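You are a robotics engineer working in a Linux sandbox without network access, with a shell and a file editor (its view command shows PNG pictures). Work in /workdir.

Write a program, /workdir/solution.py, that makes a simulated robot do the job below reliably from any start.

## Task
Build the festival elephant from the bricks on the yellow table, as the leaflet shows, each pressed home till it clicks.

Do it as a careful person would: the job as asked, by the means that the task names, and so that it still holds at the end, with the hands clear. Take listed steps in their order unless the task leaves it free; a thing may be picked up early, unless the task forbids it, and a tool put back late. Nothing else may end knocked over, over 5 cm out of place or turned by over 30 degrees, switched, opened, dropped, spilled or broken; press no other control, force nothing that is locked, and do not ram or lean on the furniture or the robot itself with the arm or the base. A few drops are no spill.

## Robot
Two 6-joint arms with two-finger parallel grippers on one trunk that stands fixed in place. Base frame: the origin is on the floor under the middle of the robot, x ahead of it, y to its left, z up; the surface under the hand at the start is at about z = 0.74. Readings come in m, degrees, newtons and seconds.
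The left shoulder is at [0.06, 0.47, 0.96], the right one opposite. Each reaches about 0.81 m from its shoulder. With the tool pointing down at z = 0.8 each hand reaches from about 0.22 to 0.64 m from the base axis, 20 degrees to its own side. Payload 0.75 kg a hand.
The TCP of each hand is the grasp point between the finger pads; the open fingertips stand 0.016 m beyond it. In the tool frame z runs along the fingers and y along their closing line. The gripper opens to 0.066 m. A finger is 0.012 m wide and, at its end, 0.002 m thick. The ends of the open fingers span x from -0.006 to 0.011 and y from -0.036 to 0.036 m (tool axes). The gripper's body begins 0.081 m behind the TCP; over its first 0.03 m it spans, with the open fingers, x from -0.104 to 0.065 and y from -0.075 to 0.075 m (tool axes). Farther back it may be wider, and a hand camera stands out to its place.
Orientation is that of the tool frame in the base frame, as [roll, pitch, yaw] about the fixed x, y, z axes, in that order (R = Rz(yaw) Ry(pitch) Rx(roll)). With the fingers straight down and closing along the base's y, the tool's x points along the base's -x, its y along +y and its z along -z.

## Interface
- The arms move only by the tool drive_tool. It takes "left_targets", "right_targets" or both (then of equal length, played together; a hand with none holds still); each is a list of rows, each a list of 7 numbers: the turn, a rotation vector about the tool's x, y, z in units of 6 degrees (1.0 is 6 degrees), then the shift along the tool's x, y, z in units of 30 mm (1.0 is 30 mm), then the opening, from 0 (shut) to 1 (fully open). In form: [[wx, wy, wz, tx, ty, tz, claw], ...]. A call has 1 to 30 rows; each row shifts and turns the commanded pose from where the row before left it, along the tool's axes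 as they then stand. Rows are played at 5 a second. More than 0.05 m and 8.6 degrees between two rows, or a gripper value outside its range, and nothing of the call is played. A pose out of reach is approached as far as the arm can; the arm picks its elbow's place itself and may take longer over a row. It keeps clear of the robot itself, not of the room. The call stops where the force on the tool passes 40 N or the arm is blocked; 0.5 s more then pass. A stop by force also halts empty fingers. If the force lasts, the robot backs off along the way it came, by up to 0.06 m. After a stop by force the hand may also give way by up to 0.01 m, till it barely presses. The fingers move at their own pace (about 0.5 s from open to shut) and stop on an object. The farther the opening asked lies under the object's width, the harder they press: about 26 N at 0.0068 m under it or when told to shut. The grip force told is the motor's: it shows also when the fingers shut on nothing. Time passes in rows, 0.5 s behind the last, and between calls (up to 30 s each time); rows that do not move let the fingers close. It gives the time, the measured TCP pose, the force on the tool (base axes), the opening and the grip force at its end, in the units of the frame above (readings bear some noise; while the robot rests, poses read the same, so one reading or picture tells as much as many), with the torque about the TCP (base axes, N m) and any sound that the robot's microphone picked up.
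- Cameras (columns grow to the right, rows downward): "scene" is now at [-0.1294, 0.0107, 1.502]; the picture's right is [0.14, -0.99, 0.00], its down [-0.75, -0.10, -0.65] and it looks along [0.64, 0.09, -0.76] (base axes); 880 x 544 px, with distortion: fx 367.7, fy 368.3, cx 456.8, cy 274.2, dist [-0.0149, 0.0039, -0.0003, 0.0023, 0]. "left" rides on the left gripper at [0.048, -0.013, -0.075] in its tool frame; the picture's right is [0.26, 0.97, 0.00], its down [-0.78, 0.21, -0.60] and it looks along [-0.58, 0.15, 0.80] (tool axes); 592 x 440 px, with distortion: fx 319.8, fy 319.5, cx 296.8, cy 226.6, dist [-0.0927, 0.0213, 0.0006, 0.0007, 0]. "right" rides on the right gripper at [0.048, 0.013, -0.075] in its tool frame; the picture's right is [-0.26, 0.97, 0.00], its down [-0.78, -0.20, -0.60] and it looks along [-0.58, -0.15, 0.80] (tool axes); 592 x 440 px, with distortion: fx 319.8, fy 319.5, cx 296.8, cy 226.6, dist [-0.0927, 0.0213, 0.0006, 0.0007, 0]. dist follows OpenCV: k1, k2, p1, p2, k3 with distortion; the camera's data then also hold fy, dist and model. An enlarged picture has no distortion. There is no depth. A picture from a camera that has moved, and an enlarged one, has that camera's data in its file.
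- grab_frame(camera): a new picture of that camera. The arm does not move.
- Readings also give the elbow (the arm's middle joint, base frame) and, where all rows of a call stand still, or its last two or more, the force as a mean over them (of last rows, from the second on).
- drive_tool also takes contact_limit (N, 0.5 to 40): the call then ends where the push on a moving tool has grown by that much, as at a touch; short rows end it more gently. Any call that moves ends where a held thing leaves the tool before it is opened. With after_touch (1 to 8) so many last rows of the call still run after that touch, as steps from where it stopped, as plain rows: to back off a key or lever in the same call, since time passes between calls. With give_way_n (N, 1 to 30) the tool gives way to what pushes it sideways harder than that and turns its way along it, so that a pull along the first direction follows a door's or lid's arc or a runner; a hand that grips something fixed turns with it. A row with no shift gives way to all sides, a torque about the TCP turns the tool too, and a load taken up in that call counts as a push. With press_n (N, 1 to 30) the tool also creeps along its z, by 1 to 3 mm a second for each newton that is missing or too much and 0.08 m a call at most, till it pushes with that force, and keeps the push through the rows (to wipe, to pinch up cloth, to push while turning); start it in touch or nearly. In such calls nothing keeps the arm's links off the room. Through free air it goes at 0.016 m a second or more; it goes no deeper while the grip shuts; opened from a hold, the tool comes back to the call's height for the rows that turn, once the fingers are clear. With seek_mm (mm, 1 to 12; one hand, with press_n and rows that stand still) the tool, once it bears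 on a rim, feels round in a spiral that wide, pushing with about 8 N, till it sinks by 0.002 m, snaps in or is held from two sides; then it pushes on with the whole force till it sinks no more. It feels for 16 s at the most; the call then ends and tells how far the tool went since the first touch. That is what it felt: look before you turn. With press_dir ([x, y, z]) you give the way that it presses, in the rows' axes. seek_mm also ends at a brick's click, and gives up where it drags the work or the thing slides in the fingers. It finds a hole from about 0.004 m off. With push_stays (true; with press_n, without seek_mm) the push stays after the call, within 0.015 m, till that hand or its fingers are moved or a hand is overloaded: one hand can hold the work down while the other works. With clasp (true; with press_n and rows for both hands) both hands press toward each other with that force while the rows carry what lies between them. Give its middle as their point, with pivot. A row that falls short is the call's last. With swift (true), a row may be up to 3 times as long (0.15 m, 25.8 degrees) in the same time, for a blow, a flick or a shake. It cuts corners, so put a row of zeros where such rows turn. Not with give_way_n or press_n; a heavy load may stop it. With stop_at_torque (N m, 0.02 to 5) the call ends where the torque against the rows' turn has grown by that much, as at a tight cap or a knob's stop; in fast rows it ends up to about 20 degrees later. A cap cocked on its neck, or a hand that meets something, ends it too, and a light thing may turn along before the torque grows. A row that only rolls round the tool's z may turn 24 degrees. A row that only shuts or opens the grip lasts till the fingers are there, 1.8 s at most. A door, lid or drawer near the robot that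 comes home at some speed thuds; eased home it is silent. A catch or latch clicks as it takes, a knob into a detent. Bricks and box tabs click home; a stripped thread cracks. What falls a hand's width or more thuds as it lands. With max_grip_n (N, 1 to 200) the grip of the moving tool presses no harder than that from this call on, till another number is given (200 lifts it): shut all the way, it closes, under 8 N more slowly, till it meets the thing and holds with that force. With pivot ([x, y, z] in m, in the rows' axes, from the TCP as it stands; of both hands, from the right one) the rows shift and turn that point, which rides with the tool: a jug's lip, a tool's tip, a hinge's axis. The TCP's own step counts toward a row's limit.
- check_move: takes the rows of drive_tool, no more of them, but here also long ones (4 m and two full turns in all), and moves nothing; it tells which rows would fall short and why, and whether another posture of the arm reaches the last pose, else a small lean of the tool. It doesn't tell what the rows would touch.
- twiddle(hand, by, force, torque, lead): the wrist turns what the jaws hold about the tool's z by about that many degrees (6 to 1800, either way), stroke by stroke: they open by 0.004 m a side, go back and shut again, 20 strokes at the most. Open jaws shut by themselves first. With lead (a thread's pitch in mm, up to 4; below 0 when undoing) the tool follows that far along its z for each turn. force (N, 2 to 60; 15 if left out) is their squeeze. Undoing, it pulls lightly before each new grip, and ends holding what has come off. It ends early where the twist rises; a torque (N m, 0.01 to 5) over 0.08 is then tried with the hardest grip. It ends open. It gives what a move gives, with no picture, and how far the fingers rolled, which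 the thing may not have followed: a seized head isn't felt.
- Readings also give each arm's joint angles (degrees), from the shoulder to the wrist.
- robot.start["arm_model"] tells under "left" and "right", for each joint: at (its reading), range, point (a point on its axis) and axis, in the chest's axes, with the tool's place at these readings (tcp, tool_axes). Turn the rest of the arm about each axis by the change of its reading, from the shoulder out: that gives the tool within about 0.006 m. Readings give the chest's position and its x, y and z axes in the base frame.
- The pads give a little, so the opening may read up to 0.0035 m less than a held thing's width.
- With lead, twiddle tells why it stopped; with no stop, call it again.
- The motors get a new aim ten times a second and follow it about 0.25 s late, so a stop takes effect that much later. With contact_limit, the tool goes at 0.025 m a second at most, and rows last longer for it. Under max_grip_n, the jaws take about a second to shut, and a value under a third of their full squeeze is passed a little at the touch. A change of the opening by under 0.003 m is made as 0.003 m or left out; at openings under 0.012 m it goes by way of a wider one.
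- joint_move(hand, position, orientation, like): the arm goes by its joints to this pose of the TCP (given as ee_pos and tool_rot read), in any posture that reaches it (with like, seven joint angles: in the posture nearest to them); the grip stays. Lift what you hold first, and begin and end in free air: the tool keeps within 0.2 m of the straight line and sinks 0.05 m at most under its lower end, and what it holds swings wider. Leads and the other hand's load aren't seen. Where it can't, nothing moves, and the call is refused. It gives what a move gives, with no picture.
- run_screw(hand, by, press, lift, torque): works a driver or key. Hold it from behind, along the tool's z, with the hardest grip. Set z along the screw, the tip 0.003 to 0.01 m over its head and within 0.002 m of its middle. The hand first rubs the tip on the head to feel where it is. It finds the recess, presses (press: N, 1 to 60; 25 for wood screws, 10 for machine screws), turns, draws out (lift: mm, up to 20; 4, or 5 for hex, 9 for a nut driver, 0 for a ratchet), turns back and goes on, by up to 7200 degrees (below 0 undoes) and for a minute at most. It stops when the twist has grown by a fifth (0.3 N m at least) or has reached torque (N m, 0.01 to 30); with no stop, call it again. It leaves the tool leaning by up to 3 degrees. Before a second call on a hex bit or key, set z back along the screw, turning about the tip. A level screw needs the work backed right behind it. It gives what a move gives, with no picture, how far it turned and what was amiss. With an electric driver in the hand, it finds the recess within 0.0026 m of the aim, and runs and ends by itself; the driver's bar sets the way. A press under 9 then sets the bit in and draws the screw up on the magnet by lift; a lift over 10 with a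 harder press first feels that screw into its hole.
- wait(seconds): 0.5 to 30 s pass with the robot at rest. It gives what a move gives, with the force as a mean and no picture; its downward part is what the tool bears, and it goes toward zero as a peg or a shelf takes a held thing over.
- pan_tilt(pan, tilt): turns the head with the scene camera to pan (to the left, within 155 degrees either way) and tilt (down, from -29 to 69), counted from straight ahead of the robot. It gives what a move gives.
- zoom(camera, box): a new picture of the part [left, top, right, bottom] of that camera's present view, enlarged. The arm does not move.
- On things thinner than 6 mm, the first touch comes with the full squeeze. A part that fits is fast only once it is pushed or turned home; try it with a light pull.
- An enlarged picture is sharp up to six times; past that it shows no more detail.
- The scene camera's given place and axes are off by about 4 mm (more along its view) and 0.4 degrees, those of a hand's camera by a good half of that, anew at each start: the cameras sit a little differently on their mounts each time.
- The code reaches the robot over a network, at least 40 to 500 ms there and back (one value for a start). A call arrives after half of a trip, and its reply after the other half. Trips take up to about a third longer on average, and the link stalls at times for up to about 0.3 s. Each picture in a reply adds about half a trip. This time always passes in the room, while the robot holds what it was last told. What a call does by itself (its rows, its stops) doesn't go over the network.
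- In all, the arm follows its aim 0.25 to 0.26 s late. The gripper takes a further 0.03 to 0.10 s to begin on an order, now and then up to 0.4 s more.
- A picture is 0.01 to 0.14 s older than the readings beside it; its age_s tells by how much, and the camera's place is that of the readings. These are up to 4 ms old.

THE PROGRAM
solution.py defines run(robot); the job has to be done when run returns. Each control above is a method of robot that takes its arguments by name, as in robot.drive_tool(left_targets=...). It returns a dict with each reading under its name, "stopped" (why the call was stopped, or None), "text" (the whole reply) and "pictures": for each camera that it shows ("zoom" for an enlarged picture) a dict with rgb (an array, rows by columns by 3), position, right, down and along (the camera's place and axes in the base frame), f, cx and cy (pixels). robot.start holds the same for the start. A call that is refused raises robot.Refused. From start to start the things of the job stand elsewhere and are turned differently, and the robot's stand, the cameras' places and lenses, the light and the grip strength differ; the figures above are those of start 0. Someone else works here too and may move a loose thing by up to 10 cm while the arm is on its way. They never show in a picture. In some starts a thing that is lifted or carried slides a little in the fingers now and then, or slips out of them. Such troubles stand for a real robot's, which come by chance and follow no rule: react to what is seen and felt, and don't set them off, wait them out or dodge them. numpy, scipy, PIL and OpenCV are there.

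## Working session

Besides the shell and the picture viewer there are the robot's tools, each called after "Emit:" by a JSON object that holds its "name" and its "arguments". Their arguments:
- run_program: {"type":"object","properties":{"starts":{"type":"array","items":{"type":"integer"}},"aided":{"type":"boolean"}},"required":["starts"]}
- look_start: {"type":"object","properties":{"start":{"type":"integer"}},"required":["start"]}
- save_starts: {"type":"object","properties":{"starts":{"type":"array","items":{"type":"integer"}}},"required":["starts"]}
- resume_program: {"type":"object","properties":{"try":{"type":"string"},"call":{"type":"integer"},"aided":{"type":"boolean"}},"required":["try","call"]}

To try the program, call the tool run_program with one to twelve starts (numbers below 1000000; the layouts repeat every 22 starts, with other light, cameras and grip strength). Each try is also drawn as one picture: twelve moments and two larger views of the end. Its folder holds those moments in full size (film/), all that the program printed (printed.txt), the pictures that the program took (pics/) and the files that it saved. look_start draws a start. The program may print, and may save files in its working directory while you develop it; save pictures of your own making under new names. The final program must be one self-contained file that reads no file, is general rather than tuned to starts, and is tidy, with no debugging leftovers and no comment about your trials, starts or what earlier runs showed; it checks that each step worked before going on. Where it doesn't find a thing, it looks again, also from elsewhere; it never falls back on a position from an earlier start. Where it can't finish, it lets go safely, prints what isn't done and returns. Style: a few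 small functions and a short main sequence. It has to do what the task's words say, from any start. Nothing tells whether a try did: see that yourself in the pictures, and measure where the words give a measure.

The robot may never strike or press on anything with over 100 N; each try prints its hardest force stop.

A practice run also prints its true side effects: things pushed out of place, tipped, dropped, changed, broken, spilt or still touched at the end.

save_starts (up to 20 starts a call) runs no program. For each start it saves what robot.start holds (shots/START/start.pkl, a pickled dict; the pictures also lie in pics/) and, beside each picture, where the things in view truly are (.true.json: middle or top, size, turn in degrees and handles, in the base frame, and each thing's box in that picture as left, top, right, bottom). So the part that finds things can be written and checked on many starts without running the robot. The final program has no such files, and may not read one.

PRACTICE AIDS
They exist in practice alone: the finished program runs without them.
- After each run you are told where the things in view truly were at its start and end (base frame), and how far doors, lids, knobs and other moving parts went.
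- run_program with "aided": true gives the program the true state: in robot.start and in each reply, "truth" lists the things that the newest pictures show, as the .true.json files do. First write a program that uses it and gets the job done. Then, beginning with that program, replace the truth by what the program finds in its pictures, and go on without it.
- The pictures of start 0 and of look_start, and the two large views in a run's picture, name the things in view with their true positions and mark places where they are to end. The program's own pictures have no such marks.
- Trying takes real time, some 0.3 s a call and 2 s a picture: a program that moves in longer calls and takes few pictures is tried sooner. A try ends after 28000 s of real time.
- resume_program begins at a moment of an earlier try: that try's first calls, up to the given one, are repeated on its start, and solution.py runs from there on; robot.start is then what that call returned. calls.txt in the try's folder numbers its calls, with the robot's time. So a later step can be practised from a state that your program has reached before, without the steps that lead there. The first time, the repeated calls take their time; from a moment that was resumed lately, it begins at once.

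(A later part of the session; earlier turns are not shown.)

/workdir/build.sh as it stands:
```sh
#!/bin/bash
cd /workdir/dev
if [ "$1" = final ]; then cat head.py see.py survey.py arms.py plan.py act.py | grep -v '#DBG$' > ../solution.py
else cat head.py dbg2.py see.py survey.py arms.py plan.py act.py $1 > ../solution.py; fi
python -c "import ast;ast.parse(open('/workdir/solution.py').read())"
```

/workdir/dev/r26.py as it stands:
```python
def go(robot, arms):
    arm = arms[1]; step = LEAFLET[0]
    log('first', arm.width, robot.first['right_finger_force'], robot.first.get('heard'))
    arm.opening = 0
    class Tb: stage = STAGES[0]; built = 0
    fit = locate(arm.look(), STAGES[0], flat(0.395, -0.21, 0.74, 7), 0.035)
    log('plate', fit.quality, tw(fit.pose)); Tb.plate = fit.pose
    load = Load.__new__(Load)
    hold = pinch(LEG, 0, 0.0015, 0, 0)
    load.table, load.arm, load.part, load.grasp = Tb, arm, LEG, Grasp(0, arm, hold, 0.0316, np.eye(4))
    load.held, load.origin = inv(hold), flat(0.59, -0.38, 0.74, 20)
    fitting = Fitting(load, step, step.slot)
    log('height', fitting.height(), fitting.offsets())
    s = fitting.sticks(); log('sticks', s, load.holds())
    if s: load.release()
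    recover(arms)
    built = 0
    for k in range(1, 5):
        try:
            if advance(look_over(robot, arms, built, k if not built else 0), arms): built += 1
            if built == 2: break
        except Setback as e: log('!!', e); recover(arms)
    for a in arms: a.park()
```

Emit:
{"name": "run_program", "arguments": {"starts": [6613,6604,6617]}}

```text
start 6613: the program ran to its end; ended at 823 s after 835 calls; force stops 0; side effects: none; picture: runs/105_start6613/film.png
truly, at the start (base frame, m): green base plate middle [0.389, -0.071, 0.745], turned 7.0 degrees; grey two-by-two brick middle [0.593, 0.003, 0.752], turned -140.0 degrees; grey two-by-two brick middle [0.7, -0.23, 0.752], turned -175.0 degrees; grey two-by-six brick middle [0.52, 0.019, 0.752], turned -107.0 degrees; grey two-by-two sloped brick middle [0.605, 0.223, 0.752], turned -141.0 degrees; grey one-by-two brick middle [0.468, 0.401, 0.752], turned -98.0 degrees; red two-by-four brick middle [0.523, -0.169, 0.752], turned -94.0 degrees; grey two-by-four brick middle [0.497, -0.317, 0.752], turned -158.0 degrees; pink two-by-four brick middle [0.357, -0.203, 0.752], turned 92.0 degrees; grey two-by-two sloped brick middle [0.539, 0.392, 0.752], turned 46.0 degrees; blue two-by-two brick middle [0.41, 0.18, 0.752], turned 2.0 degrees; orange round brick middle [0.598, -0.19, 0.752], turned 167.0 degrees
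truly, at the end (base frame, m): green base plate middle [0.387, -0.198, 0.745], turned 7.0 degrees; grey two-by-two brick middle [0.402, -0.196, 0.758], turned -173.0 degrees; grey two-by-two brick middle [0.339, -0.204, 0.758], turned -173.0 degrees; grey two-by-six brick middle [0.371, -0.2, 0.777], turned -173.0 degrees; grey two-by-two sloped brick middle [0.45, -0.191, 0.758], turned 7.0 degrees; grey one-by-two brick middle [0.442, -0.192, 0.777], turned 97.0 degrees; red two-by-four brick middle [0.355, -0.202, 0.797], turned -173.0 degrees; grey two-by-four brick middle [0.418, -0.195, 0.797], turned -173.0 degrees; pink two-by-four brick middle [0.402, -0.196, 0.816], turned 97.0 degrees; grey two-by-two sloped brick middle [0.434, -0.193, 0.816], turned 7.0 degrees; blue two-by-two brick middle [0.355, -0.202, 0.816], turned -83.0 degrees; orange round brick middle [0.355, -0.202, 0.835], turned -173.0 degrees
Looking again: the grey 1x2 is not where it was seen
Looking again: the left hand was stopped: stopped in row 5 (left hand): the held thing left the tool; the commanded pose is now the measured one
The elephant is built.

start 6604: the program ran to its end; ended at 889 s after 813 calls; force stops 0; side effects: none; picture: runs/105_start6604/film.png
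truly, at the start (base frame, m): green base plate middle [0.39, 0.274, 0.745], turned -79.0 degrees; grey two-by-two brick middle [0.592, 0.406, 0.752], turned -24.0 degrees; grey two-by-two brick middle [0.643, -0.058, 0.752], turned -68.0 degrees; grey two-by-six brick middle [0.609, 0.106, 0.752], turned 8.0 degrees; grey two-by-two sloped brick middle [0.513, 0.185, 0.752], turned 12.0 degrees; grey one-by-two brick middle [0.319, 0.417, 0.752], turned 169.0 degrees; red two-by-four brick middle [0.513, -0.08, 0.752], turned -154.0 degrees; grey two-by-four brick middle [0.427, 0.012, 0.752], turned -82.0 degrees; pink two-by-four brick middle [0.487, 0.125, 0.752], turned 9.0 degrees; grey two-by-two sloped brick middle [0.553, 0.326, 0.752], turned 110.0 degrees; blue two-by-two brick middle [0.542, 0.254, 0.752], turned -47.0 degrees; orange round brick middle [0.212, -0.001, 0.752], turned -170.0 degrees
truly, at the end (base frame, m): green base plate middle [0.396, 0.264, 0.745], turned -79.0 degrees; grey two-by-two brick middle [0.405, 0.217, 0.758], turned -79.0 degrees; grey two-by-two brick middle [0.393, 0.28, 0.758], turned -79.0 degrees; grey two-by-six brick middle [0.399, 0.249, 0.777], turned -79.0 degrees; grey two-by-two sloped brick middle [0.387, 0.311, 0.816], turned 101.0 degrees; grey one-by-two brick middle [0.386, 0.319, 0.777], turned -169.0 degrees; red two-by-four brick middle [0.402, 0.233, 0.797], turned -79.0 degrees; grey two-by-four brick middle [0.39, 0.296, 0.797], turned -79.0 degrees; pink two-by-four brick middle [0.393, 0.28, 0.816], turned 11.0 degrees; grey two-by-two sloped brick middle [0.384, 0.327, 0.758], turned 101.0 degrees; blue two-by-two brick middle [0.402, 0.233, 0.816], turned -79.0 degrees; orange round brick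 middle [0.402, 0.233, 0.835], turned 101.0 degrees
Looking again: the grey 2x2 is not where it was seen
Looking again: the red 2x4 has slid too far in the fingers
The elephant is built.

start 6617: the program ran to its end; ended at 833 s after 676 calls; force stops 0; side effects: none; picture: runs/105_start6617/film.png
truly, at the start (base frame, m): green base plate middle [0.329, 0.199, 0.745], turned 11.0 degrees; grey two-by-two brick middle [0.442, -0.008, 0.752], turned 77.0 degrees; grey two-by-two brick middle [0.392, -0.18, 0.752], turned -5.0 degrees; grey two-by-six brick middle [0.519, 0.066, 0.752], turned 4.0 degrees; grey two-by-two sloped brick middle [0.47, 0.338, 0.752], turned 12.0 degrees; grey one-by-two brick middle [0.45, 0.122, 0.752], turned 162.0 degrees; red two-by-four brick middle [0.592, -0.318, 0.752], turned 70.0 degrees; grey two-by-four brick middle [0.561, -0.17, 0.752], turned -34.0 degrees; pink two-by-four brick middle [0.345, -0.064, 0.752], turned 158.0 degrees; grey two-by-two sloped brick middle [0.387, 0.414, 0.752], turned -135.0 degrees; blue two-by-two brick middle [0.565, 0.266, 0.752], turned 97.0 degrees; orange round brick middle [0.539, 0.001, 0.752], turned -154.0 degrees
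truly, at the end (base frame, m): green base plate middle [0.326, 0.198, 0.745], turned 12.0 degrees; grey two-by-two brick middle [0.279, 0.188, 0.758], turned 102.0 degrees; grey two-by-six brick middle [0.31, 0.194, 0.777], turned 12.0 degrees; red two-by-four brick middle [0.295, 0.191, 0.797], turned -168.0 degrees; pink two-by-four brick middle [0.341, 0.201, 0.816], turned -78.0 degrees; grey two-by-two sloped brick middle [0.373, 0.208, 0.816], turned 12.0 degrees; blue two-by-two brick middle [0.295, 0.191, 0.816], turned 102.0 degrees; orange round brick middle [0.295, 0.191, 0.835], turned -78.0 degrees
The elephant is built.
```

```bash
cd /workdir && grep -n -B8 -A14 'STICKS' runs/105_start*/log.txt | cut -c1-220; grep -n '!!' runs/105_start*/log.txt
```

```text
runs/105_start6604/log.txt-174-[416 556s] sight red 2x4 0.83 (0.0 0.3 0.2 | -0.0 0.1 0.1)
runs/105_start6604/log.txt-175-[416 556s] off (0.3 -1.1 2.1 | 0.0 0.3 0.1)
runs/105_start6604/log.txt-176-[418 557s] sight red 2x4 0.83 (0.2 -0.1 0.2 | -0.1 0.0 -0.1)
runs/105_start6604/log.txt-177-[418 557s] off (-1.3 1.4 -2.9 | 0.0 0.1 0.1)
runs/105_start6604/log.txt-178-[419 559s] gripped 0.0306 (-0.1 0.5 0.5 | -0.3 0.3 -0.2)
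runs/105_start6604/log.txt-179-[421 564s] first (2.0 0.7 0.6 | -0.3 0.2 0.2)
runs/105_start6604/log.txt-180-[421 564s]   q 0.82 0.80 (-0.3 0.3 50.0 | -0.2 -1.3 -0.2) H (1.8 -0.1 -5.2 | 0.3 -1.1 0.1) F [ 3.2 -1.3 -1.1]
runs/105_start6604/log.txt-181-[423 567s]   q 0.85 0.83 (0.1 0.2 15.7 | -0.2 0.0 0.1) H (1.9 -0.1 -5.1 | 0.2 -1.2 -0.1) F [ 0.7 -1.   2. ]
runs/105_start6604/log.txt:182:[426 571s] STICKS 0.8 (-0.0 -0.2 -0.0 | -0.1 -0.1 0.1) 0.0306
runs/105_start6604/log.txt-183-[430 579s] laid (-1.1 1.7 -0.5 | -0.3 -0.2 0.1) [-1.8  3.5  7.7]
runs/105_start6604/log.txt-184-[435 583s] !! the red 2x4 has slid too far in the fingers 
runs/105_start6604/log.txt-185-[451 598s] SURVEY 5 plate q 0.84 [0.39  0.275] 5 [] unknown []
runs/105_start6604/log.txt-186-[453 602s] sight green plate 0.75 (1.7 0.5 0.5 | -0.1 -0.0 0.0)
runs/105_start6604/log.txt-187-[453 602s] PUT 5 red 2x4 left [0.33  0.002]
runs/105_start6604/log.txt-188-[456 605s] sight red 2x4 0.86 (-0.3 0.3 -0.3 | 0.0 -0.1 -0.1)
runs/105_start6604/log.txt-189-[456 605s]   bias [ 0.5  0.3 -0.5 -2.   1.1 -0.2] [0.  2.1 1.4]
runs/105_start6604/log.txt-190-[458 607s] sight red 2x4 0.84 (-0.3 0.2 0.4 | -0.1 0.3 -0.0)
runs/105_start6604/log.txt-191-[458 607s] off (2.6 -1.2 -27.9 | 0.3 0.5 -0.2)
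runs/105_start6604/log.txt-192-[460 608s] sight red 2x4 0.84 (0.2 0.1 0.2 | -0.0 0.2 -0.0)
runs/105_start6604/log.txt-193-[460 608s] off (0.8 -1.6 3.0 | 0.2 0.2 -0.3)
runs/105_start6604/log.txt-194-[462 610s] sight red 2x4 0.83 (-0.0 -0.1 0.0 | -0.1 -0.1 -0.1)
runs/105_start6604/log.txt-195-[462 610s] off (-1.6 1.4 -2.7 | 0.1 0.1 0.1)
runs/105_start6604/log.txt-196-[463 612s] gripped 0.0306 (-0.4 0.4 0.3 | -0.2 0.3 -0.1)
runs/105_start6604/log.txt:8:[16 28s] !! the grey 2x2 is not where it was seen 
runs/105_start6604/log.txt:184:[435 583s] !! the red 2x4 has slid too far in the fingers 
runs/105_start6613/log.txt:152:[371 503s] !! the grey 1x2 is not where it was seen 
runs/105_start6613/log.txt:253:[598 782s] !! the left hand was stopped: stopped in row 5 (left hand): the held thing left the tool; the commanded pose is now the measured one 
```

```bash
cd /workdir && sed -e "s/    s = fitting.sticks(); log('sticks', s, load.holds())/    fitting.near = arm.pose; fitting.give_up(); log('gave up', arm.width)/" -e "/if s: load.release()/d" dev/r26.py > dev/r27.py && python rs.py 6613 r27.py && tail -30 solution.py | cut -c1-200
```

```text
    arm.opening = 0
    class Tb: stage = STAGES[0]; built = 0
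    fit = locate(arm.look(), STAGES[0], flat(0.395, -0.21, 0.74, 7), 0.035)
    log('plate', fit.quality, tw(fit.pose)); Tb.plate = fit.pose
    load = Load.__new__(Load)
    hold = pinch(LEG, 0, 0.0015, 0, 0)
    load.table, load.arm, load.part, load.grasp = Tb, arm, LEG, Grasp(0, arm, hold, 0.0316, np.eye(4))
    load.held, load.origin = inv(hold), flat(0.59, -0.38, 0.74, 20)
    fitting = Fitting(load, step, step.slot)
    log('height', fitting.height(), fitting.offsets())
    fitting.near = arm.pose; fitting.give_up(); log('gave up', arm.width)
    recover(arms)
    built = 0
    for k in range(1, 5):
        try:
            if advance(look_over(robot, arms, built, k if not built else 0), arms): built += 1
            if built == 2: break
        except Setback as e: log('!!', e); recover(arms)
    for a in arms: a.park()


def run(robot):
    robot=Spy(robot); robot.start=START0
    arms=[Arm(robot,h) for h in ('left','right')]
    r=robot.wait(seconds=0.5)
    for a in arms:
        a.read(r); a.aim=a.q; a.opening=OPEN if a.width>0.06 else 0 if r[a.hand+'_finger_force']>5 else a.width
    robot.first=r
    try: go(robot,arms)
    finally: print(open('log.txt').read())
```

Emit:
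{"name": "resume_program", "arguments": {"try": "102_start6613", "call": 102}}

```text
start 6613: the program ran to its end; ended at 246 s after 124 calls; force stops 0; side effects: none; picture: runs/106_start6613/film.png
truly, at the start (base frame, m): green base plate middle [0.389, -0.071, 0.745], turned 7.0 degrees; grey two-by-two brick middle [0.593, 0.003, 0.752], turned -140.0 degrees; grey two-by-two brick middle [0.7, -0.23, 0.752], turned -175.0 degrees; grey two-by-six brick middle [0.52, 0.019, 0.752], turned -107.0 degrees; grey two-by-two sloped brick middle [0.605, 0.223, 0.752], turned -141.0 degrees; grey one-by-two brick middle [0.468, 0.401, 0.752], turned -98.0 degrees; red two-by-four brick middle [0.523, -0.169, 0.752], turned -94.0 degrees; grey two-by-four brick middle [0.497, -0.317, 0.752], turned -158.0 degrees; pink two-by-four brick middle [0.357, -0.203, 0.752], turned 92.0 degrees; grey two-by-two sloped brick middle [0.539, 0.392, 0.752], turned 46.0 degrees; blue two-by-two brick middle [0.41, 0.18, 0.752], turned 2.0 degrees; orange round brick middle [0.598, -0.19, 0.752], turned 167.0 degrees
truly, at the end (base frame, m): green base plate middle [0.393, -0.193, 0.745], turned 5.0 degrees; grey two-by-two brick middle [0.305, 0.014, 0.752], turned -151.0 degrees; grey two-by-two brick middle [0.345, -0.198, 0.758], turned -175.0 degrees; grey two-by-six brick middle [0.383, -0.051, 0.752], turned -97.0 degrees; grey two-by-two sloped brick middle [0.605, 0.223, 0.752], turned -141.0 degrees; grey one-by-two brick middle [0.468, 0.401, 0.752], turned -98.0 degrees; red two-by-four brick middle [0.523, -0.169, 0.752], turned -94.0 degrees; grey two-by-four brick middle [0.497, -0.317, 0.752], turned -158.0 degrees; pink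 two-by-four brick middle [0.356, -0.367, 0.752], turned 21.0 degrees; grey two-by-two sloped brick middle [0.539, 0.392, 0.752], turned 46.0 degrees; blue two-by-two brick middle [0.41, 0.18, 0.752], turned 2.0 degrees; orange round brick middle [0.598, -0.19, 0.752], turned 167.0 degrees
25s] sight grey 2x2 0.87 (-0.4 -0.6 0.4 | 0.5 -0.1 0.2)
[23 25s] off (0.5 1.1 -32.7 | 0.7 0.4 0.1)
[25 27s] sight grey 2x2 0.83 (-0.3 -0.6 -0.0 | -0.5 -0.2 -0.2)
[25 27s] off (-0.4 0.1 -1.3 | -0.5 0.2 -0.6)
[26 28s] gripped 0.0304 (-0.2 -0.9 0.3 | -0.1 -0.3 -0.1)
[27 30s] first (0.3 -1.7 -3.4 | -0.0 -0.1 0.1)
[27 30s]   q 0.81 0.83 (0.0 -0.1 3.7 | -1.4 4.4 0.2) H (-0.3 0.4 -1.5 | -0.2 0.1 -0.4) F [1.7 1.2 3.6]
[29 33s]   q 0.81 0.84 (-0.1 -1.5 51.9 | 0.3 -0.3 0.5) H (-0.3 0.5 -1.5 | -0.0 -0.1 -0.4) F [ 2.1  1.9 -1.3]
[31 34s]   q 0.81 0.83 (-0.2 -0.8 17.2 | -0.1 -0.1 -0.1) H (-0.3 0.5 -1.5 | -0.0 0.1 -0.4) F [-0.1  0.4  1.4]
[34 37s]   q 0.81 0.83 (0.1 -0.0 7.3 | 0.1 -0.2 -0.2) H (-0.3 0.5 -1.4 | -0.1 -0.0 -0.3) F [-0.3 -0.1  0.8]
[35 38s] lowered
[36 39s] press 7 [ 0.5 -0.1 11.7] 3.8
[38 41s]   q 0.79 0.83 (0.1 -0.0 2.5 | -0.1 -0.3 -0.1) H (-0.3 0.4 -1.4 | -0.2 -0.1 -0.3) F [0.4 1.  8.2]
[39 43s] press 13 [ 1.1  1.6 10.9] 1.9
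[40 44s] HEARD click
[40 44s] press 19 [ 2.9  1.5 16.2] 1.6
[57 63s] SURVEY 1 plate q 0.89 [ 0.388 -0.188] 10 [] unknown []
[57 64s] RELAY grey 2x6 [0.514 0.025] roll 0 right t-37 [ 0.378 -0.044]
[60 70s] sight grey 2x6 0.79 (3.6 0.7 -6.0 | 0.4 0.1 -0.1)
[62 73s] sight grey 2x6 0.78 (0.3 1.5 0.8 | -0.1 -0.3 0.2)
[62 73s] off (4.5 -0.4 -31.3 | -0.5 0.6 0.0)
[64 74s] sight grey 2x6 0.77 (-0.1 -0.5 0.0 | -0.1 0.3 -0.1)
[64 74s] off (0.5 1.9 1.2 | 0.1 0.1 -0.3)
[65 75s] gripped 0.0308 (0.8 0.7 -0.5 | 0.2 0.1 0.2)
[69 82s] laid (-0.1 -0.8 1.4 | 0.2 -0.2 -0.5) [-2.1 -1.7  3.8]
[85 100s] SURVEY 1 plate q 0.89 [ 0.388 -0.188] 10 [] unknown []
[85 100s] TUG grey 2x2 [0.586 0.009] left t-40 yaw 80 True [-0.064  0.113]
[87 106s] sight grey 2x2 0.7 (8.0 -7.5 -4.0 | -0.4 0.2 -0.0)
[87 106s]    rival grey slope -7
[87 106s]   bias [ 0.2 -0.2 -0.7 -0.6  0.9  0.5] [-7.5  7.1 -0.8]
[90 109s] set (-0.6 -0.4 1.1 | -0.2 0.1 0.0) [-4.2  3.6  5.8]
[91 110s] shut 0.0312
[92 115s] slid (0.4 -2.9 2.3 | -0.5 -0.2 0.0) [ 1.8 -2.8 -0.8]
[106 130s] SURVEY 1 plate q 0.89 [ 0.388 -0.188] 10 [] unknown []
[106 131s] RELAY grey 2x2 [0.522 0.123] roll 0 left t-10 [0.298 0.02 ]
[108 135s] sight grey 2x2 0.75 (-0.5 1.5 2.0 | 0.3 0.9 -0.0)
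[110 137s] sight grey 2x2 0.75 (0.1 0.0 -0.4 | -0.2 -0.3 -0.2)
[110 137s] off (0.8 0.6 -31.6 | 0.3 0.5 -0.3)
[112 138s] sight grey 2x2 0.76 (0.1 -0.1 0.8 | 0.0 0.2 0.0)
[112 138s] off (2.0 -0.1 1.0 | -0.0 0.2 0.1)
[113 140s] gripped 0.0304 (0.0 0.4 0.9 | -0.0 0.2 -0.1)
[117 145s] laid (-1.3 0.3 1.0 | -0.1 -0.1 -0.3) [-2.4  2.9  5.3]
```

```bash
cd /workdir && head -20 runs/106_start6613/log.txt | cut -c1-260; echo; head -30 runs/104_start6613/log.txt | cut -c1-260
```

```text
[0 0s] MOUNT left [ 4.667  0.556 -6.556]
[0 0s] MOUNT right [ 0.778  0.556 -1.   ]
[1 1s] first 0.0084 33.0 None
[2 2s] plate 0.7775453013332378 (396.1 -190.3 740.3 | 0.8 -2.0 6.7)
[2 2s] height 0.016348858053311592 [[ 0.    -0.004  0.016]
 [-0.    -0.004  0.017]
 [ 0.    -0.003  0.016]
 [-0.    -0.003  0.017]]
[3 4s] gave up 0.0084
[19 20s] SURVEY 0 plate q 0.86 [ 0.391 -0.188] 11 [('grey 2x2', array([0., 0., 1.]), '(343.2 -192.9 746.3 | -5.0 2.4 96.4)')] unknown []
[19 20s] PUT 0 grey 2x2 right [ 0.343 -0.193]
[21 24s] sight grey 2x2 0.86 (5.5 0.8 2.0 | 0.8 -1.5 0.8)
[21 24s]   bias [-0.1  0.4  0.3  0.9  0.9  0.1] [2.7 3.8 2.2]
[23 25s] sight grey 2x2 0.87 (-0.4 -0.6 0.4 | 0.5 -0.1 0.2)
[23 25s] off (0.5 1.1 -32.7 | 0.7 0.4 0.1)
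[25 27s] sight grey 2x2 0.83 (-0.3 -0.6 -0.0 | -0.5 -0.2 -0.2)
[25 27s] off (-0.4 0.1 -1.3 | -0.5 0.2 -0.6)
[26 28s] gripped 0.0304 (-0.2 -0.9 0.3 | -0.1 -0.3 -0.1)
[27 30s] first (0.3 -1.7 -3.4 | -0.0 -0.1 0.1)
[27 30s]   q 0.81 0.83 (0.0 -0.1 3.7 | -1.4 4.4 0.2) H (-0.3 0.4 -1.5 | -0.2 0.1 -0.4) F [1.7 1.2 3.6]

[0 78s] MOUNT left [ 4.667  0.556 -6.556]
[0 78s] MOUNT right [ 0.778  0.556 -1.   ]
[1 79s] first 0.0084 33.1 None
[2 80s] plate 0.7752434375834887 (396.0 -190.2 740.4 | 0.8 -2.0 6.7)
[2 80s] height 0.01634061532880338 [[ 0.    -0.004  0.016]
 [-0.    -0.004  0.017]
 [ 0.    -0.003  0.016]
 [-0.    -0.003  0.017]]
[4 83s] STICKS 0.84 (-2.2 2.3 16.2 | 1.3 6.5 0.9) 0.008
[5 85s] sticks True False
[26 105s] SURVEY 0 plate q 0.85 [ 0.389 -0.188] 11 [('grey 2x2', array([0., 0., 1.]), '(340.9 -192.2 747.5 | -0.4 -0.1 8.0)')] unknown []
[26 105s] PUT 0 grey 2x2 right [ 0.341 -0.192]
[28 109s] sight grey 2x2 0.87 (6.1 -0.1 2.0 | 1.3 -1.7 0.7)
[28 109s]   bias [-0.3  0.5  0.4  0.5  1.2  0.1] [2.2 7.5 3. ]
[30 111s] sight grey 2x2 0.86 (-0.2 -0.5 -0.1 | -0.5 -0.2 -0.1)
[30 111s] off (0.1 -0.3 -32.6 | -0.4 0.3 -0.4)
[32 112s] sight grey 2x2 0.84 (0.0 -0.1 0.3 | 0.1 -0.1 0.0)
[32 112s] off (-0.1 -0.5 -1.5 | -0.0 0.2 0.3)
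[33 113s] gripped 0.0304 (0.3 -0.5 0.4 | -0.1 -0.2 -0.0)
[34 114s] first (-0.4 -0.9 -3.1 | -0.2 -0.1 -0.0)
[34 114s]   q 0.80 0.83 (0.1 1.6 4.5 | -0.3 -0.4 0.1) H (-0.1 -0.2 -1.2 | 0.2 -0.3 0.2) F [ 0.5 -0.5  5.8]
[36 117s]   q 0.82 0.85 (2.8 2.2 51.8 | 0.0 -0.4 0.1) H (-0.1 -0.2 -1.2 | 0.2 -0.3 0.2) F [ 0.5  0.2 -2.7]
[38 119s]   q 0.81 0.84 (-0.6 0.6 16.6 | -0.0 0.3 0.1) H (-0.1 -0.2 -1.2 | 0.2 -0.3 0.2) F [-1.   0.3  1. ]
[41 121s]   q 0.81 0.83 (-0.3 0.1 7.0 | -0.1 0.0 0.2) H (-0.1 -0.2 -1.2 | 0.2 -0.3 0.2) F [0.7 0.2 0.6]
[42 122s] lowered
[43 123s] press 7 [-1.1 -0.8 16.1] 5.7
[45 125s]   q 0.79 0.82 (-1.1 0.2 4.5 | 0.1 -0.7 -0.1) H (0.1 -0.3 -1.1 | 0.1 -0.9 0.1) F [ 0.1 -0.4 11.2]
[49 129s]   q 0.81 0.84 (0.0 0.0 6.9 | 0.0 0.0 -0.3) H (0.1 -0.3 -1.1 | 0.1 -0.9 0.1) F [1.2 0.1 0.6]
[50 130s] lowered
[51 131s] press 7 [ 1.5  0.  10.1] 4.6
```

```bash
cd /workdir && ./build.sh final && md5sum solution.py keep/solution_final_d.py && grep -cE 'DBG|BLIND|DEBUG|EXTRA| log\(|dump\(' solution.py; wc solution.py
```

```text
cf9895d1dd660e6d330286ca6a116f30  solution.py
cf9895d1dd660e6d330286ca6a116f30  keep/solution_final_d.py
0
 1708 11122 84890 solution.py
```

Emit:
{"name": "run_program", "arguments": {"starts": [8800,8801,8802,8803,8804,8805,8806,8807,8808,8809,8810]}}

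```text
start 8800: the program ran to its end; ended at 763 s after 778 calls; force stops 0; side effects: none; picture: runs/107_start8800/film.png
truly, at the start (base frame, m): green base plate middle [0.514, 0.045, 0.745], turned -89.0 degrees; grey two-by-two brick middle [0.622, 0.08, 0.752], turned -113.0 degrees; grey two-by-two brick middle [0.586, -0.113, 0.752], turned -100.0 degrees; grey two-by-six brick middle [0.628, 0.362, 0.752], turned 173.0 degrees; grey two-by-two sloped brick middle [0.605, 0.148, 0.752], turned -82.0 degrees; grey one-by-two brick middle [0.292, 0.201, 0.752], turned 121.0 degrees; red two-by-four brick middle [0.478, -0.149, 0.752], turned 122.0 degrees; grey two-by-four brick middle [0.468, -0.078, 0.752], turned -179.0 degrees; pink two-by-four brick middle [0.371, -0.058, 0.752], turned 122.0 degrees; grey two-by-two sloped brick middle [0.424, 0.414, 0.752], turned -21.0 degrees; blue two-by-two brick middle [0.394, 0.14, 0.752], turned 96.0 degrees; orange round brick middle [0.534, 0.211, 0.752], turned -37.0 degrees
truly, at the end (base frame, m): green base plate middle [0.397, 0.201, 0.745], turned -89.0 degrees; grey two-by-two brick middle [0.398, 0.154, 0.758], turned -179.0 degrees; grey two-by-two brick middle [0.396, 0.218, 0.758], turned -89.0 degrees; grey two-by-six brick middle [0.397, 0.186, 0.777], turned 91.0 degrees; grey two-by-two sloped brick middle [0.396, 0.249, 0.816], turned 91.0 degrees; grey one-by-two brick middle [0.395, 0.257, 0.777], turned 1.0 degrees; red two-by-four brick middle [0.397, 0.17, 0.796], turned -89.0 degrees; grey two-by-four brick middle [0.396, 0.233, 0.797], turned -89.0 degrees; pink two-by-four brick middle [0.396, 0.217, 0.816], turned -179.0 degrees; grey two-by-two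 sloped brick middle [0.395, 0.265, 0.758], turned 91.0 degrees; blue two-by-two brick middle [0.397, 0.17, 0.816], turned 91.0 degrees; orange round brick middle [0.397, 0.17, 0.835], turned -88.0 degrees
The elephant is built.

start 8801: the program ran to its end; ended at 794 s after 699 calls; force stops 0; side effects: none; picture: runs/107_start8801/film.png
truly, at the start (base frame, m): green base plate middle [0.501, -0.264, 0.745], turned -92.0 degrees; grey two-by-two brick middle [0.385, -0.093, 0.752], turned -126.0 degrees; grey two-by-two brick middle [0.394, -0.175, 0.752], turned -75.0 degrees; grey two-by-six brick middle [0.406, 0.195, 0.752], turned -104.0 degrees; grey two-by-two sloped brick middle [0.553, -0.109, 0.752], turned -134.0 degrees; grey one-by-two brick middle [0.475, -0.098, 0.752], turned -79.0 degrees; red two-by-four brick middle [0.638, -0.218, 0.752], turned -23.0 degrees; grey two-by-four brick middle [0.329, -0.171, 0.752], turned 98.0 degrees; pink two-by-four brick middle [0.627, -0.545, 0.752], turned -51.0 degrees; grey two-by-two sloped brick middle [0.419, 0.009, 0.752], turned -98.0 degrees; blue two-by-two brick middle [0.476, 0.056, 0.752], turned 91.0 degrees; orange round brick middle [0.563, -0.408, 0.752], turned 70.0 degrees
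truly, at the end (base frame, m): green base plate middle [0.47, -0.305, 0.745], turned -91.0 degrees; grey two-by-two brick middle [0.47, -0.353, 0.758], turned -91.0 degrees; grey two-by-two brick middle [0.471, -0.289, 0.758], turned -1.0 degrees; grey two-by-six brick middle [0.47, -0.321, 0.777], turned -91.0 degrees; grey two-by-two sloped brick middle [0.471, -0.257, 0.816], turned 89.0 degrees; grey one-by-two brick middle [0.471, -0.249, 0.777], turned -1.0 degrees; red two-by-four brick middle [0.47, -0.337, 0.797], turned 89.0 degrees; grey two-by-four brick middle [0.471, -0.273, 0.797], turned 89.0 degrees; pink two-by-four brick middle [0.47, -0.289, 0.816], turned -1.0 degrees; grey two-by-two sloped brick middle [0.471, -0.241, 0.758], turned 89.0 degrees; blue two-by-two brick middle [0.47, -0.337, 0.816], turned 179.0 degrees; orange round brick middle [0.47, -0.337, 0.835], turned 179.0 degrees
Looking again: a thing seems to have moved
The elephant is built.

start 8802: the program ran to its end; ended at 1008 s after 908 calls; force stops 0; side effects: none; picture: runs/107_start8802/film.png
truly, at the start (base frame, m): green base plate middle [0.439, -0.247, 0.745], turned -105.0 degrees; grey two-by-two brick middle [0.599, 0.141, 0.752], turned 63.0 degrees; grey two-by-two brick middle [0.577, -0.164, 0.752], turned -54.0 degrees; grey two-by-six brick middle [0.474, 0.311, 0.752], turned 111.0 degrees; grey two-by-two sloped brick middle [0.569, 0.246, 0.752], turned -70.0 degrees; grey one-by-two brick middle [0.359, 0.421, 0.752], turned -140.0 degrees; red two-by-four brick middle [0.497, -0.056, 0.752], turned -106.0 degrees; grey two-by-four brick middle [0.474, 0.073, 0.752], turned -173.0 degrees; pink two-by-four brick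 middle [0.347, 0.184, 0.752], turned -22.0 degrees; grey two-by-two sloped brick middle [0.389, 0.022, 0.752], turned -11.0 degrees; blue two-by-two brick middle [0.624, 0.255, 0.752], turned 79.0 degrees; orange round brick middle [0.548, 0.055, 0.752], turned -28.0 degrees
truly, at the end (base frame, m): green base plate middle [0.438, -0.249, 0.745], turned -106.0 degrees; grey two-by-two brick middle [0.443, -0.234, 0.758], turned 74.0 degrees; grey two-by-two brick middle [0.425, -0.295, 0.758], turned -16.0 degrees; grey two-by-six brick middle [0.434, -0.264, 0.777], turned -106.0 degrees; grey two-by-two sloped brick middle [0.451, -0.203, 0.816], turned 74.0 degrees; grey one-by-two brick middle [0.453, -0.195, 0.777], turned 164.0 degrees; red two-by-four brick middle [0.429, -0.28, 0.797], turned -106.0 degrees; grey two-by-four brick middle [0.447, -0.218, 0.797], turned 74.0 degrees; pink two-by-four brick middle [0.442, -0.234, 0.816], turned 164.0 degrees; grey two-by-two sloped brick middle [0.456, -0.187, 0.758], turned 74.0 degrees; blue two-by-two brick middle [0.429, -0.28, 0.816], turned 74.0 degrees; orange round brick middle [0.429, -0.28, 0.835], turned -16.0 degrees
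The elephant is built.

start 8803: the program ran to its end; ended at 856 s after 883 calls; force stops 0; side effects: none; picture: runs/107_start8803/film.png
truly, at the start (base frame, m): green base plate middle [0.302, 0.004, 0.745], turned -70.0 degrees; grey two-by-two brick middle [0.426, -0.138, 0.752], turned 115.0 degrees; grey two-by-two brick middle [0.564, -0.106, 0.752], turned 23.0 degrees; grey two-by-six brick middle [0.582, 0.099, 0.752], turned 60.0 degrees; grey two-by-two sloped brick middle [0.66, 0.1, 0.752], turned -162.0 degrees; grey one-by-two brick middle [0.396, 0.183, 0.752], turned 121.0 degrees; red two-by-four brick middle [0.469, -0.289, 0.752], turned 91.0 degrees; grey two-by-four brick middle [0.482, -0.132, 0.752], turned 82.0 degrees; pink two-by-four brick middle [0.287, -0.3, 0.752], turned -23.0 degrees; grey two-by-two sloped brick middle [0.485, 0.195, 0.752], turned 53.0 degrees; blue two-by-two brick middle [0.59, 0.306, 0.752], turned 21.0 degrees; orange round brick middle [0.547, 0.005, 0.752], turned 77.0 degrees
truly, at the end (base frame, m): green base plate middle [0.393, 0.197, 0.745], turned -68.0 degrees; grey two-by-two brick middle [0.411, 0.152, 0.758], turned 112.0 degrees; grey two-by-two brick middle [0.387, 0.211, 0.758], turned 22.0 degrees; grey two-by-six brick middle [0.399, 0.182, 0.777], turned 112.0 degrees; grey two-by-two sloped brick middle [0.375, 0.241, 0.816], turned 112.0 degrees; grey one-by-two brick middle [0.372, 0.248, 0.777], turned 22.0 degrees; red two-by-four brick middle [0.405, 0.167, 0.797], turned 112.0 degrees; grey two-by-four brick middle [0.381, 0.226, 0.797], turned 112.0 degrees; pink two-by-four brick middle [0.387, 0.211, 0.816], turned -158.0 degrees; grey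 two-by-two sloped brick middle [0.369, 0.256, 0.758], turned 112.0 degrees; blue two-by-two brick middle [0.405, 0.167, 0.816], turned -68.0 degrees; orange round brick middle [0.405, 0.167, 0.835], turned 22.0 degrees
The elephant is built.

start 8804: the program ran to its end; ended at 747 s after 719 calls; force stops 0; side effects: none; picture: runs/107_start8804/film.png
truly, at the start (base frame, m): green base plate middle [0.39, 0.274, 0.745], turned -79.0 degrees; grey two-by-two brick middle [0.592, 0.406, 0.752], turned -24.0 degrees; grey two-by-two brick middle [0.643, -0.058, 0.752], turned -68.0 degrees; grey two-by-six brick middle [0.609, 0.106, 0.752], turned 8.0 degrees; grey two-by-two sloped brick middle [0.513, 0.185, 0.752], turned 12.0 degrees; grey one-by-two brick middle [0.319, 0.417, 0.752], turned 169.0 degrees; red two-by-four brick middle [0.513, -0.08, 0.752], turned -154.0 degrees; grey two-by-four brick middle [0.427, 0.012, 0.752], turned -82.0 degrees; pink two-by-four brick middle [0.487, 0.125, 0.752], turned 9.0 degrees; grey two-by-two sloped brick middle [0.553, 0.326, 0.752], turned 110.0 degrees; blue two-by-two brick middle [0.542, 0.254, 0.752], turned -47.0 degrees; orange round brick middle [0.212, -0.001, 0.752], turned -170.0 degrees
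truly, at the end (base frame, m): green base plate middle [0.397, 0.269, 0.745], turned -80.0 degrees; grey two-by-two brick middle [0.405, 0.222, 0.758], turned -80.0 degrees; grey two-by-two brick middle [0.394, 0.285, 0.758], turned 10.0 degrees; grey two-by-six brick middle [0.4, 0.253, 0.777], turned -80.0 degrees; grey two-by-two sloped brick middle [0.388, 0.316, 0.816], turned 100.0 degrees; grey one-by-two brick middle [0.387, 0.324, 0.777], turned 10.0 degrees; red two-by-four brick middle [0.403, 0.237, 0.797], turned -80.0 degrees; grey two-by-four brick middle [0.391, 0.3, 0.797], turned -80.0 degrees; pink two-by-four brick middle [0.394, 0.285, 0.816], turned 10.0 degrees; grey two-by-two sloped brick middle [0.386, 0.332, 0.758], turned 100.0 degrees; blue two-by-two brick middle [0.402, 0.237, 0.816], turned -80.0 degrees; orange round brick middle [0.402, 0.237, 0.835], turned 100.0 degrees
The elephant is built.

start 8805: the program ran to its end; ended at 771 s after 849 calls; force stops 0; side effects: none; picture: runs/107_start8805/film.png
truly, at the start (base frame, m): green base plate middle [0.357, 0.001, 0.745], turned -152.0 degrees; grey two-by-two brick middle [0.631, 0.225, 0.752], turned -145.0 degrees; grey two-by-two brick middle [0.493, -0.287, 0.752], turned 146.0 degrees; grey two-by-six brick middle [0.534, -0.077, 0.752], turned -100.0 degrees; grey two-by-two sloped brick middle [0.323, 0.247, 0.752], turned 49.0 degrees; grey one-by-two brick middle [0.514, 0.239, 0.752], turned 69.0 degrees; red two-by-four brick middle [0.438, -0.212, 0.752], turned 92.0 degrees; grey two-by-four brick middle [0.299, -0.183, 0.752], turned 170.0 degrees; pink two-by-four brick middle [0.64, -0.109, 0.752], turned -117.0 degrees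; grey two-by-two sloped brick middle [0.563, 0.22, 0.752], turned -108.0 degrees; blue two-by-two brick middle [0.501, 0.084, 0.752], turned -22.0 degrees; orange round brick middle [0.555, -0.242, 0.752], turned -139.0 degrees
truly, at the end (base frame, m): green base plate middle [0.362, 0.172, 0.745], turned -156.0 degrees; grey two-by-two brick middle [0.318, 0.153, 0.758], turned -66.0 degrees; grey two-by-six brick middle [0.347, 0.166, 0.777], turned 24.0 degrees; red two-by-four brick middle [0.332, 0.159, 0.796], turned -156.0 degrees; pink two-by-four brick middle [0.376, 0.179, 0.816], turned -66.0 degrees; grey two-by-two sloped brick middle [0.405, 0.192, 0.816], turned 24.0 degrees; blue two-by-two brick middle [0.332, 0.159, 0.816], turned 24.0 degrees; orange round brick middle [0.332, 0.159, 0.835], turned -66.0 degrees
Looking again: a thing seems to have moved
Looking again: the blue 2x2 is not where it was seen
The elephant is built.

start 8806: the program ran to its end; ended at 854 s after 911 calls; force stops 0; side effects: none; picture: runs/107_start8806/film.png
truly, at the start (base frame, m): green base plate middle [0.492, 0.069, 0.745], turned -167.0 degrees; grey two-by-two brick middle [0.487, 0.215, 0.752], turned -91.0 degrees; grey two-by-two brick middle [0.502, -0.122, 0.752], turned -159.0 degrees; grey two-by-six brick middle [0.633, 0.286, 0.752], turned -130.0 degrees; grey two-by-two sloped brick middle [0.675, 0.141, 0.752], turned -74.0 degrees; grey one-by-two brick middle [0.256, 0.178, 0.752], turned 8.0 degrees; red two-by-four brick middle [0.51, -0.218, 0.752], turned -109.0 degrees; grey two-by-four brick middle [0.668, -0.242, 0.752], turned 59.0 degrees; pink two-by-four brick middle [0.408, -0.255, 0.752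], turned -104.0 degrees; grey two-by-two sloped brick middle [0.511, -0.046, 0.752], turned 163.0 degrees; blue two-by-two brick middle [0.315, -0.007, 0.752], turned 85.0 degrees; orange round brick middle [0.423, -0.118, 0.752], turned -173.0 degrees
truly, at the end (base frame, m): green base plate middle [0.421, 0.201, 0.745], turned -167.0 degrees; grey two-by-two brick middle [0.374, 0.191, 0.758], turned 13.0 degrees; grey two-by-six brick middle [0.406, 0.198, 0.777], turned -167.0 degrees; grey two-by-two sloped brick middle [0.468, 0.212, 0.816], turned 13.0 degrees; red two-by-four brick middle [0.39, 0.194, 0.797], turned -167.0 degrees; pink two-by-four brick middle [0.437, 0.205, 0.816], turned 103.0 degrees; blue two-by-two brick middle [0.39, 0.194, 0.816], turned -167.0 degrees; orange round brick middle [0.39, 0.194, 0.835], turned -77.0 degrees
Looking again: a thing seems to have moved
Looking again: a thing seems to have moved
The elephant is built.

start 8807: the program ran to its end; ended at 700 s after 802 calls; force stops 0; side effects: none; picture: runs/107_start8807/film.png
truly, at the start (base frame, m): green base plate middle [0.485, -0.016, 0.745], turned -67.0 degrees; grey two-by-two brick middle [0.485, 0.11, 0.752], turned 175.0 degrees; grey two-by-two brick middle [0.41, -0.226, 0.752], turned -42.0 degrees; grey two-by-six brick middle [0.619, 0.281, 0.752], turned 151.0 degrees; grey two-by-two sloped brick middle [0.462, 0.428, 0.752], turned -180.0 degrees; grey one-by-two brick middle [0.465, 0.324, 0.752], turned -174.0 degrees; red two-by-four brick middle [0.338, 0.034, 0.752], turned -158.0 degrees; grey two-by-four brick middle [0.659, -0.088, 0.752], turned 174.0 degrees; pink two-by-four brick middle [0.353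, 0.142, 0.752], turned 70.0 degrees; grey two-by-two sloped brick middle [0.643, 0.126, 0.752], turned 71.0 degrees; blue two-by-two brick middle [0.323, 0.29, 0.752], turned 6.0 degrees; orange round brick middle [0.543, -0.2, 0.752], turned 171.0 degrees
truly, at the end (base frame, m): green base plate middle [0.4, 0.196, 0.745], turned -68.0 degrees; grey two-by-two brick middle [0.418, 0.152, 0.758], turned -158.0 degrees; grey two-by-two brick middle [0.394, 0.211, 0.758], turned -68.0 degrees; grey two-by-six brick middle [0.406, 0.181, 0.777], turned 112.0 degrees; grey two-by-two sloped brick middle [0.376, 0.255, 0.758], turned 112.0 degrees; grey one-by-two brick middle [0.379, 0.248, 0.777], turned -158.0 degrees; red two-by-four brick middle [0.412, 0.166, 0.796], turned 112.0 degrees; grey two-by-four brick middle [0.388, 0.226, 0.796], turned -68.0 degrees; pink two-by-four brick middle [0.394, 0.211, 0.816], turned -158.0 degrees; grey two-by-two sloped brick middle [0.382, 0.24, 0.816], turned 112.0 degrees; blue two-by-two brick middle [0.412, 0.166, 0.816], turned -68.0 degrees; orange round brick middle [0.412, 0.166, 0.835], turned -158.0 degrees
Looking again: a thing seems to have moved
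The elephant is built.

start 8808: the program ran to its end; ended at 944 s after 829 calls; force stops 0; side effects: none; picture: runs/107_start8808/film.png
truly, at the start (base frame, m): green base plate middle [0.481, 0.042, 0.745], turned 0.0 degrees; grey two-by-two brick middle [0.542, 0.472, 0.752], turned -136.0 degrees; grey two-by-two brick middle [0.563, -0.171, 0.752], turned 72.0 degrees; grey two-by-six brick middle [0.415, 0.319, 0.752], turned -123.0 degrees; grey two-by-two sloped brick middle [0.467, 0.172, 0.752], turned 115.0 degrees; grey one-by-two brick middle [0.558, 0.241, 0.752], turned -103.0 degrees; red two-by-four brick middle [0.389, -0.313, 0.752], turned -56.0 degrees; grey two-by-four brick middle [0.321, -0.152, 0.752], turned -19.0 degrees; pink two-by-four brick middle [0.448, -0.149, 0.752], turned -164.0 degrees; grey two-by-two sloped brick middle [0.535, 0.15, 0.752], turned 148.0 degrees; blue two-by-two brick middle [0.288, 0.24, 0.752], turned -34.0 degrees; orange round brick middle [0.622, -0.067, 0.752], turned -10.0 degrees
truly, at the end (base frame, m): green base plate middle [0.412, 0.195, 0.745], turned 1.0 degrees; grey two-by-two brick middle [0.396, 0.194, 0.758], turned 91.0 degrees; grey two-by-six brick middle [0.428, 0.195, 0.777], turned -179.0 degrees; grey two-by-two sloped brick middle [0.364, 0.194, 0.816], turned -179.0 degrees; grey one-by-two brick middle [0.356, 0.194, 0.777], turned -89.0 degrees; red two-by-four brick middle [0.444, 0.195, 0.797], turned -179.0 degrees; grey two-by-four brick middle [0.38, 0.194, 0.797], turned -179.0 degrees; pink two-by-four brick middle [0.396, 0.195, 0.816], turned -89.0 degrees; grey two-by-two sloped brick middle [0.348, 0.194, 0.758], turned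 -179.0 degrees; blue two-by-two brick middle [0.444, 0.195, 0.816], turned 1.0 degrees; orange round brick middle [0.444, 0.195, 0.835], turned 1.0 degrees
The elephant is built.

start 8809: the program ran to its end; ended at 650 s after 739 calls; force stops 0; side effects: none; picture: runs/107_start8809/film.png
truly, at the start (base frame, m): green base plate middle [0.647, 0.199, 0.745], turned 84.0 degrees; grey two-by-two brick middle [0.521, 0.191, 0.752], turned 70.0 degrees; grey two-by-two brick middle [0.569, -0.226, 0.752], turned 156.0 degrees; grey two-by-six brick middle [0.305, 0.273, 0.752], turned 20.0 degrees; grey two-by-two sloped brick middle [0.414, 0.318, 0.752], turned 172.0 degrees; grey one-by-two brick middle [0.398, 0.266, 0.752], turned 85.0 degrees; red two-by-four brick middle [0.495, -0.218, 0.752], turned 10.0 degrees; grey two-by-four brick middle [0.426, 0.063, 0.752], turned 65.0 degrees; pink two-by-four brick middle [0.451, 0.189, 0.752], turned -71.0 degrees; grey two-by-two sloped brick middle [0.582, -0.03, 0.752], turned -159.0 degrees; blue two-by-two brick middle [0.688, 0.44, 0.752], turned -162.0 degrees; orange round brick middle [0.415, -0.054, 0.752], turned -133.0 degrees
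truly, at the end (base frame, m): green base plate middle [0.489, 0.356, 0.745], turned 85.0 degrees; grey two-by-two brick middle [0.484, 0.309, 0.758], turned -5.0 degrees; grey two-by-two brick middle [0.49, 0.372, 0.758], turned 175.0 degrees; grey two-by-six brick middle [0.487, 0.341, 0.777], turned -95.0 degrees; grey two-by-two sloped brick middle [0.494, 0.42, 0.758], turned 85.0 degrees; grey one-by-two brick middle [0.494, 0.412, 0.777], turned 175.0 degrees; red two-by-four brick middle [0.486, 0.325, 0.797], turned 85.0 degrees; grey two-by-four brick middle [0.491, 0.388, 0.797], turned 85.0 degrees; pink two-by-four brick middle [0.49, 0.372, 0.816], turned -5.0 degrees; grey two-by-two sloped brick middle [0.493, 0.404, 0.816], turned 85.0 degrees; blue two-by-two brick middle [0.486, 0.325, 0.816], turned 85.0 degrees; orange round brick middle [0.486, 0.325, 0.835], turned 175.0 degrees
The elephant is built.

start 8810: the program ran to its end; ended at 1094 s after 847 calls; force stops 0; side effects: none; picture: runs/107_start8810/film.png
truly, at the start (base frame, m): green base plate middle [0.524, -0.123, 0.745], turned 98.0 degrees; grey two-by-two brick middle [0.633, -0.072, 0.752], turned -4.0 degrees; grey two-by-two brick middle [0.451, -0.341, 0.752], turned -136.0 degrees; grey two-by-six brick middle [0.46, 0.223, 0.752], turned 35.0 degrees; grey two-by-two sloped brick middle [0.522, 0.122, 0.752], turned 116.0 degrees; grey one-by-two brick middle [0.586, 0.321, 0.752], turned -99.0 degrees; red two-by-four brick middle [0.611, -0.288, 0.752], turned 3.0 degrees; grey two-by-four brick middle [0.388, -0.113, 0.752], turned 88.0 degrees; pink two-by-four brick middle [0.341, -0.216, 0.752], turned -28.0 degrees; grey two-by-two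 sloped brick middle [0.494, 0.301, 0.752], turned 69.0 degrees; blue two-by-two brick middle [0.663, 0.093, 0.752], turned 116.0 degrees; orange round brick middle [0.718, -0.201, 0.752], turned -88.0 degrees
truly, at the end (base frame, m): green base plate middle [0.463, -0.294, 0.745], turned 97.0 degrees; grey two-by-two brick middle [0.461, -0.278, 0.758], turned 97.0 degrees; grey two-by-two brick middle [0.469, -0.341, 0.758], turned -83.0 degrees; grey two-by-six brick middle [0.465, -0.309, 0.777], turned 97.0 degrees; grey two-by-two sloped brick middle [0.455, -0.23, 0.758], turned 97.0 degrees; grey one-by-two brick middle [0.456, -0.238, 0.777], turned -173.0 degrees; red two-by-four brick middle [0.467, -0.325, 0.796], turned 97.0 degrees; grey two-by-four brick middle [0.459, -0.262, 0.796], turned 97.0 degrees; pink two-by-four brick middle [0.461, -0.278, 0.816], turned 7.0 degrees; grey two-by-two sloped brick middle [0.457, -0.246, 0.816], turned 97.0 degrees; blue two-by-two brick middle [0.467, -0.325, 0.816], turned -173.0 degrees; orange round brick middle [0.467, -0.325, 0.835], turned 7.0 degrees
Looking again: a thing seems to have moved
The elephant is built.
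```

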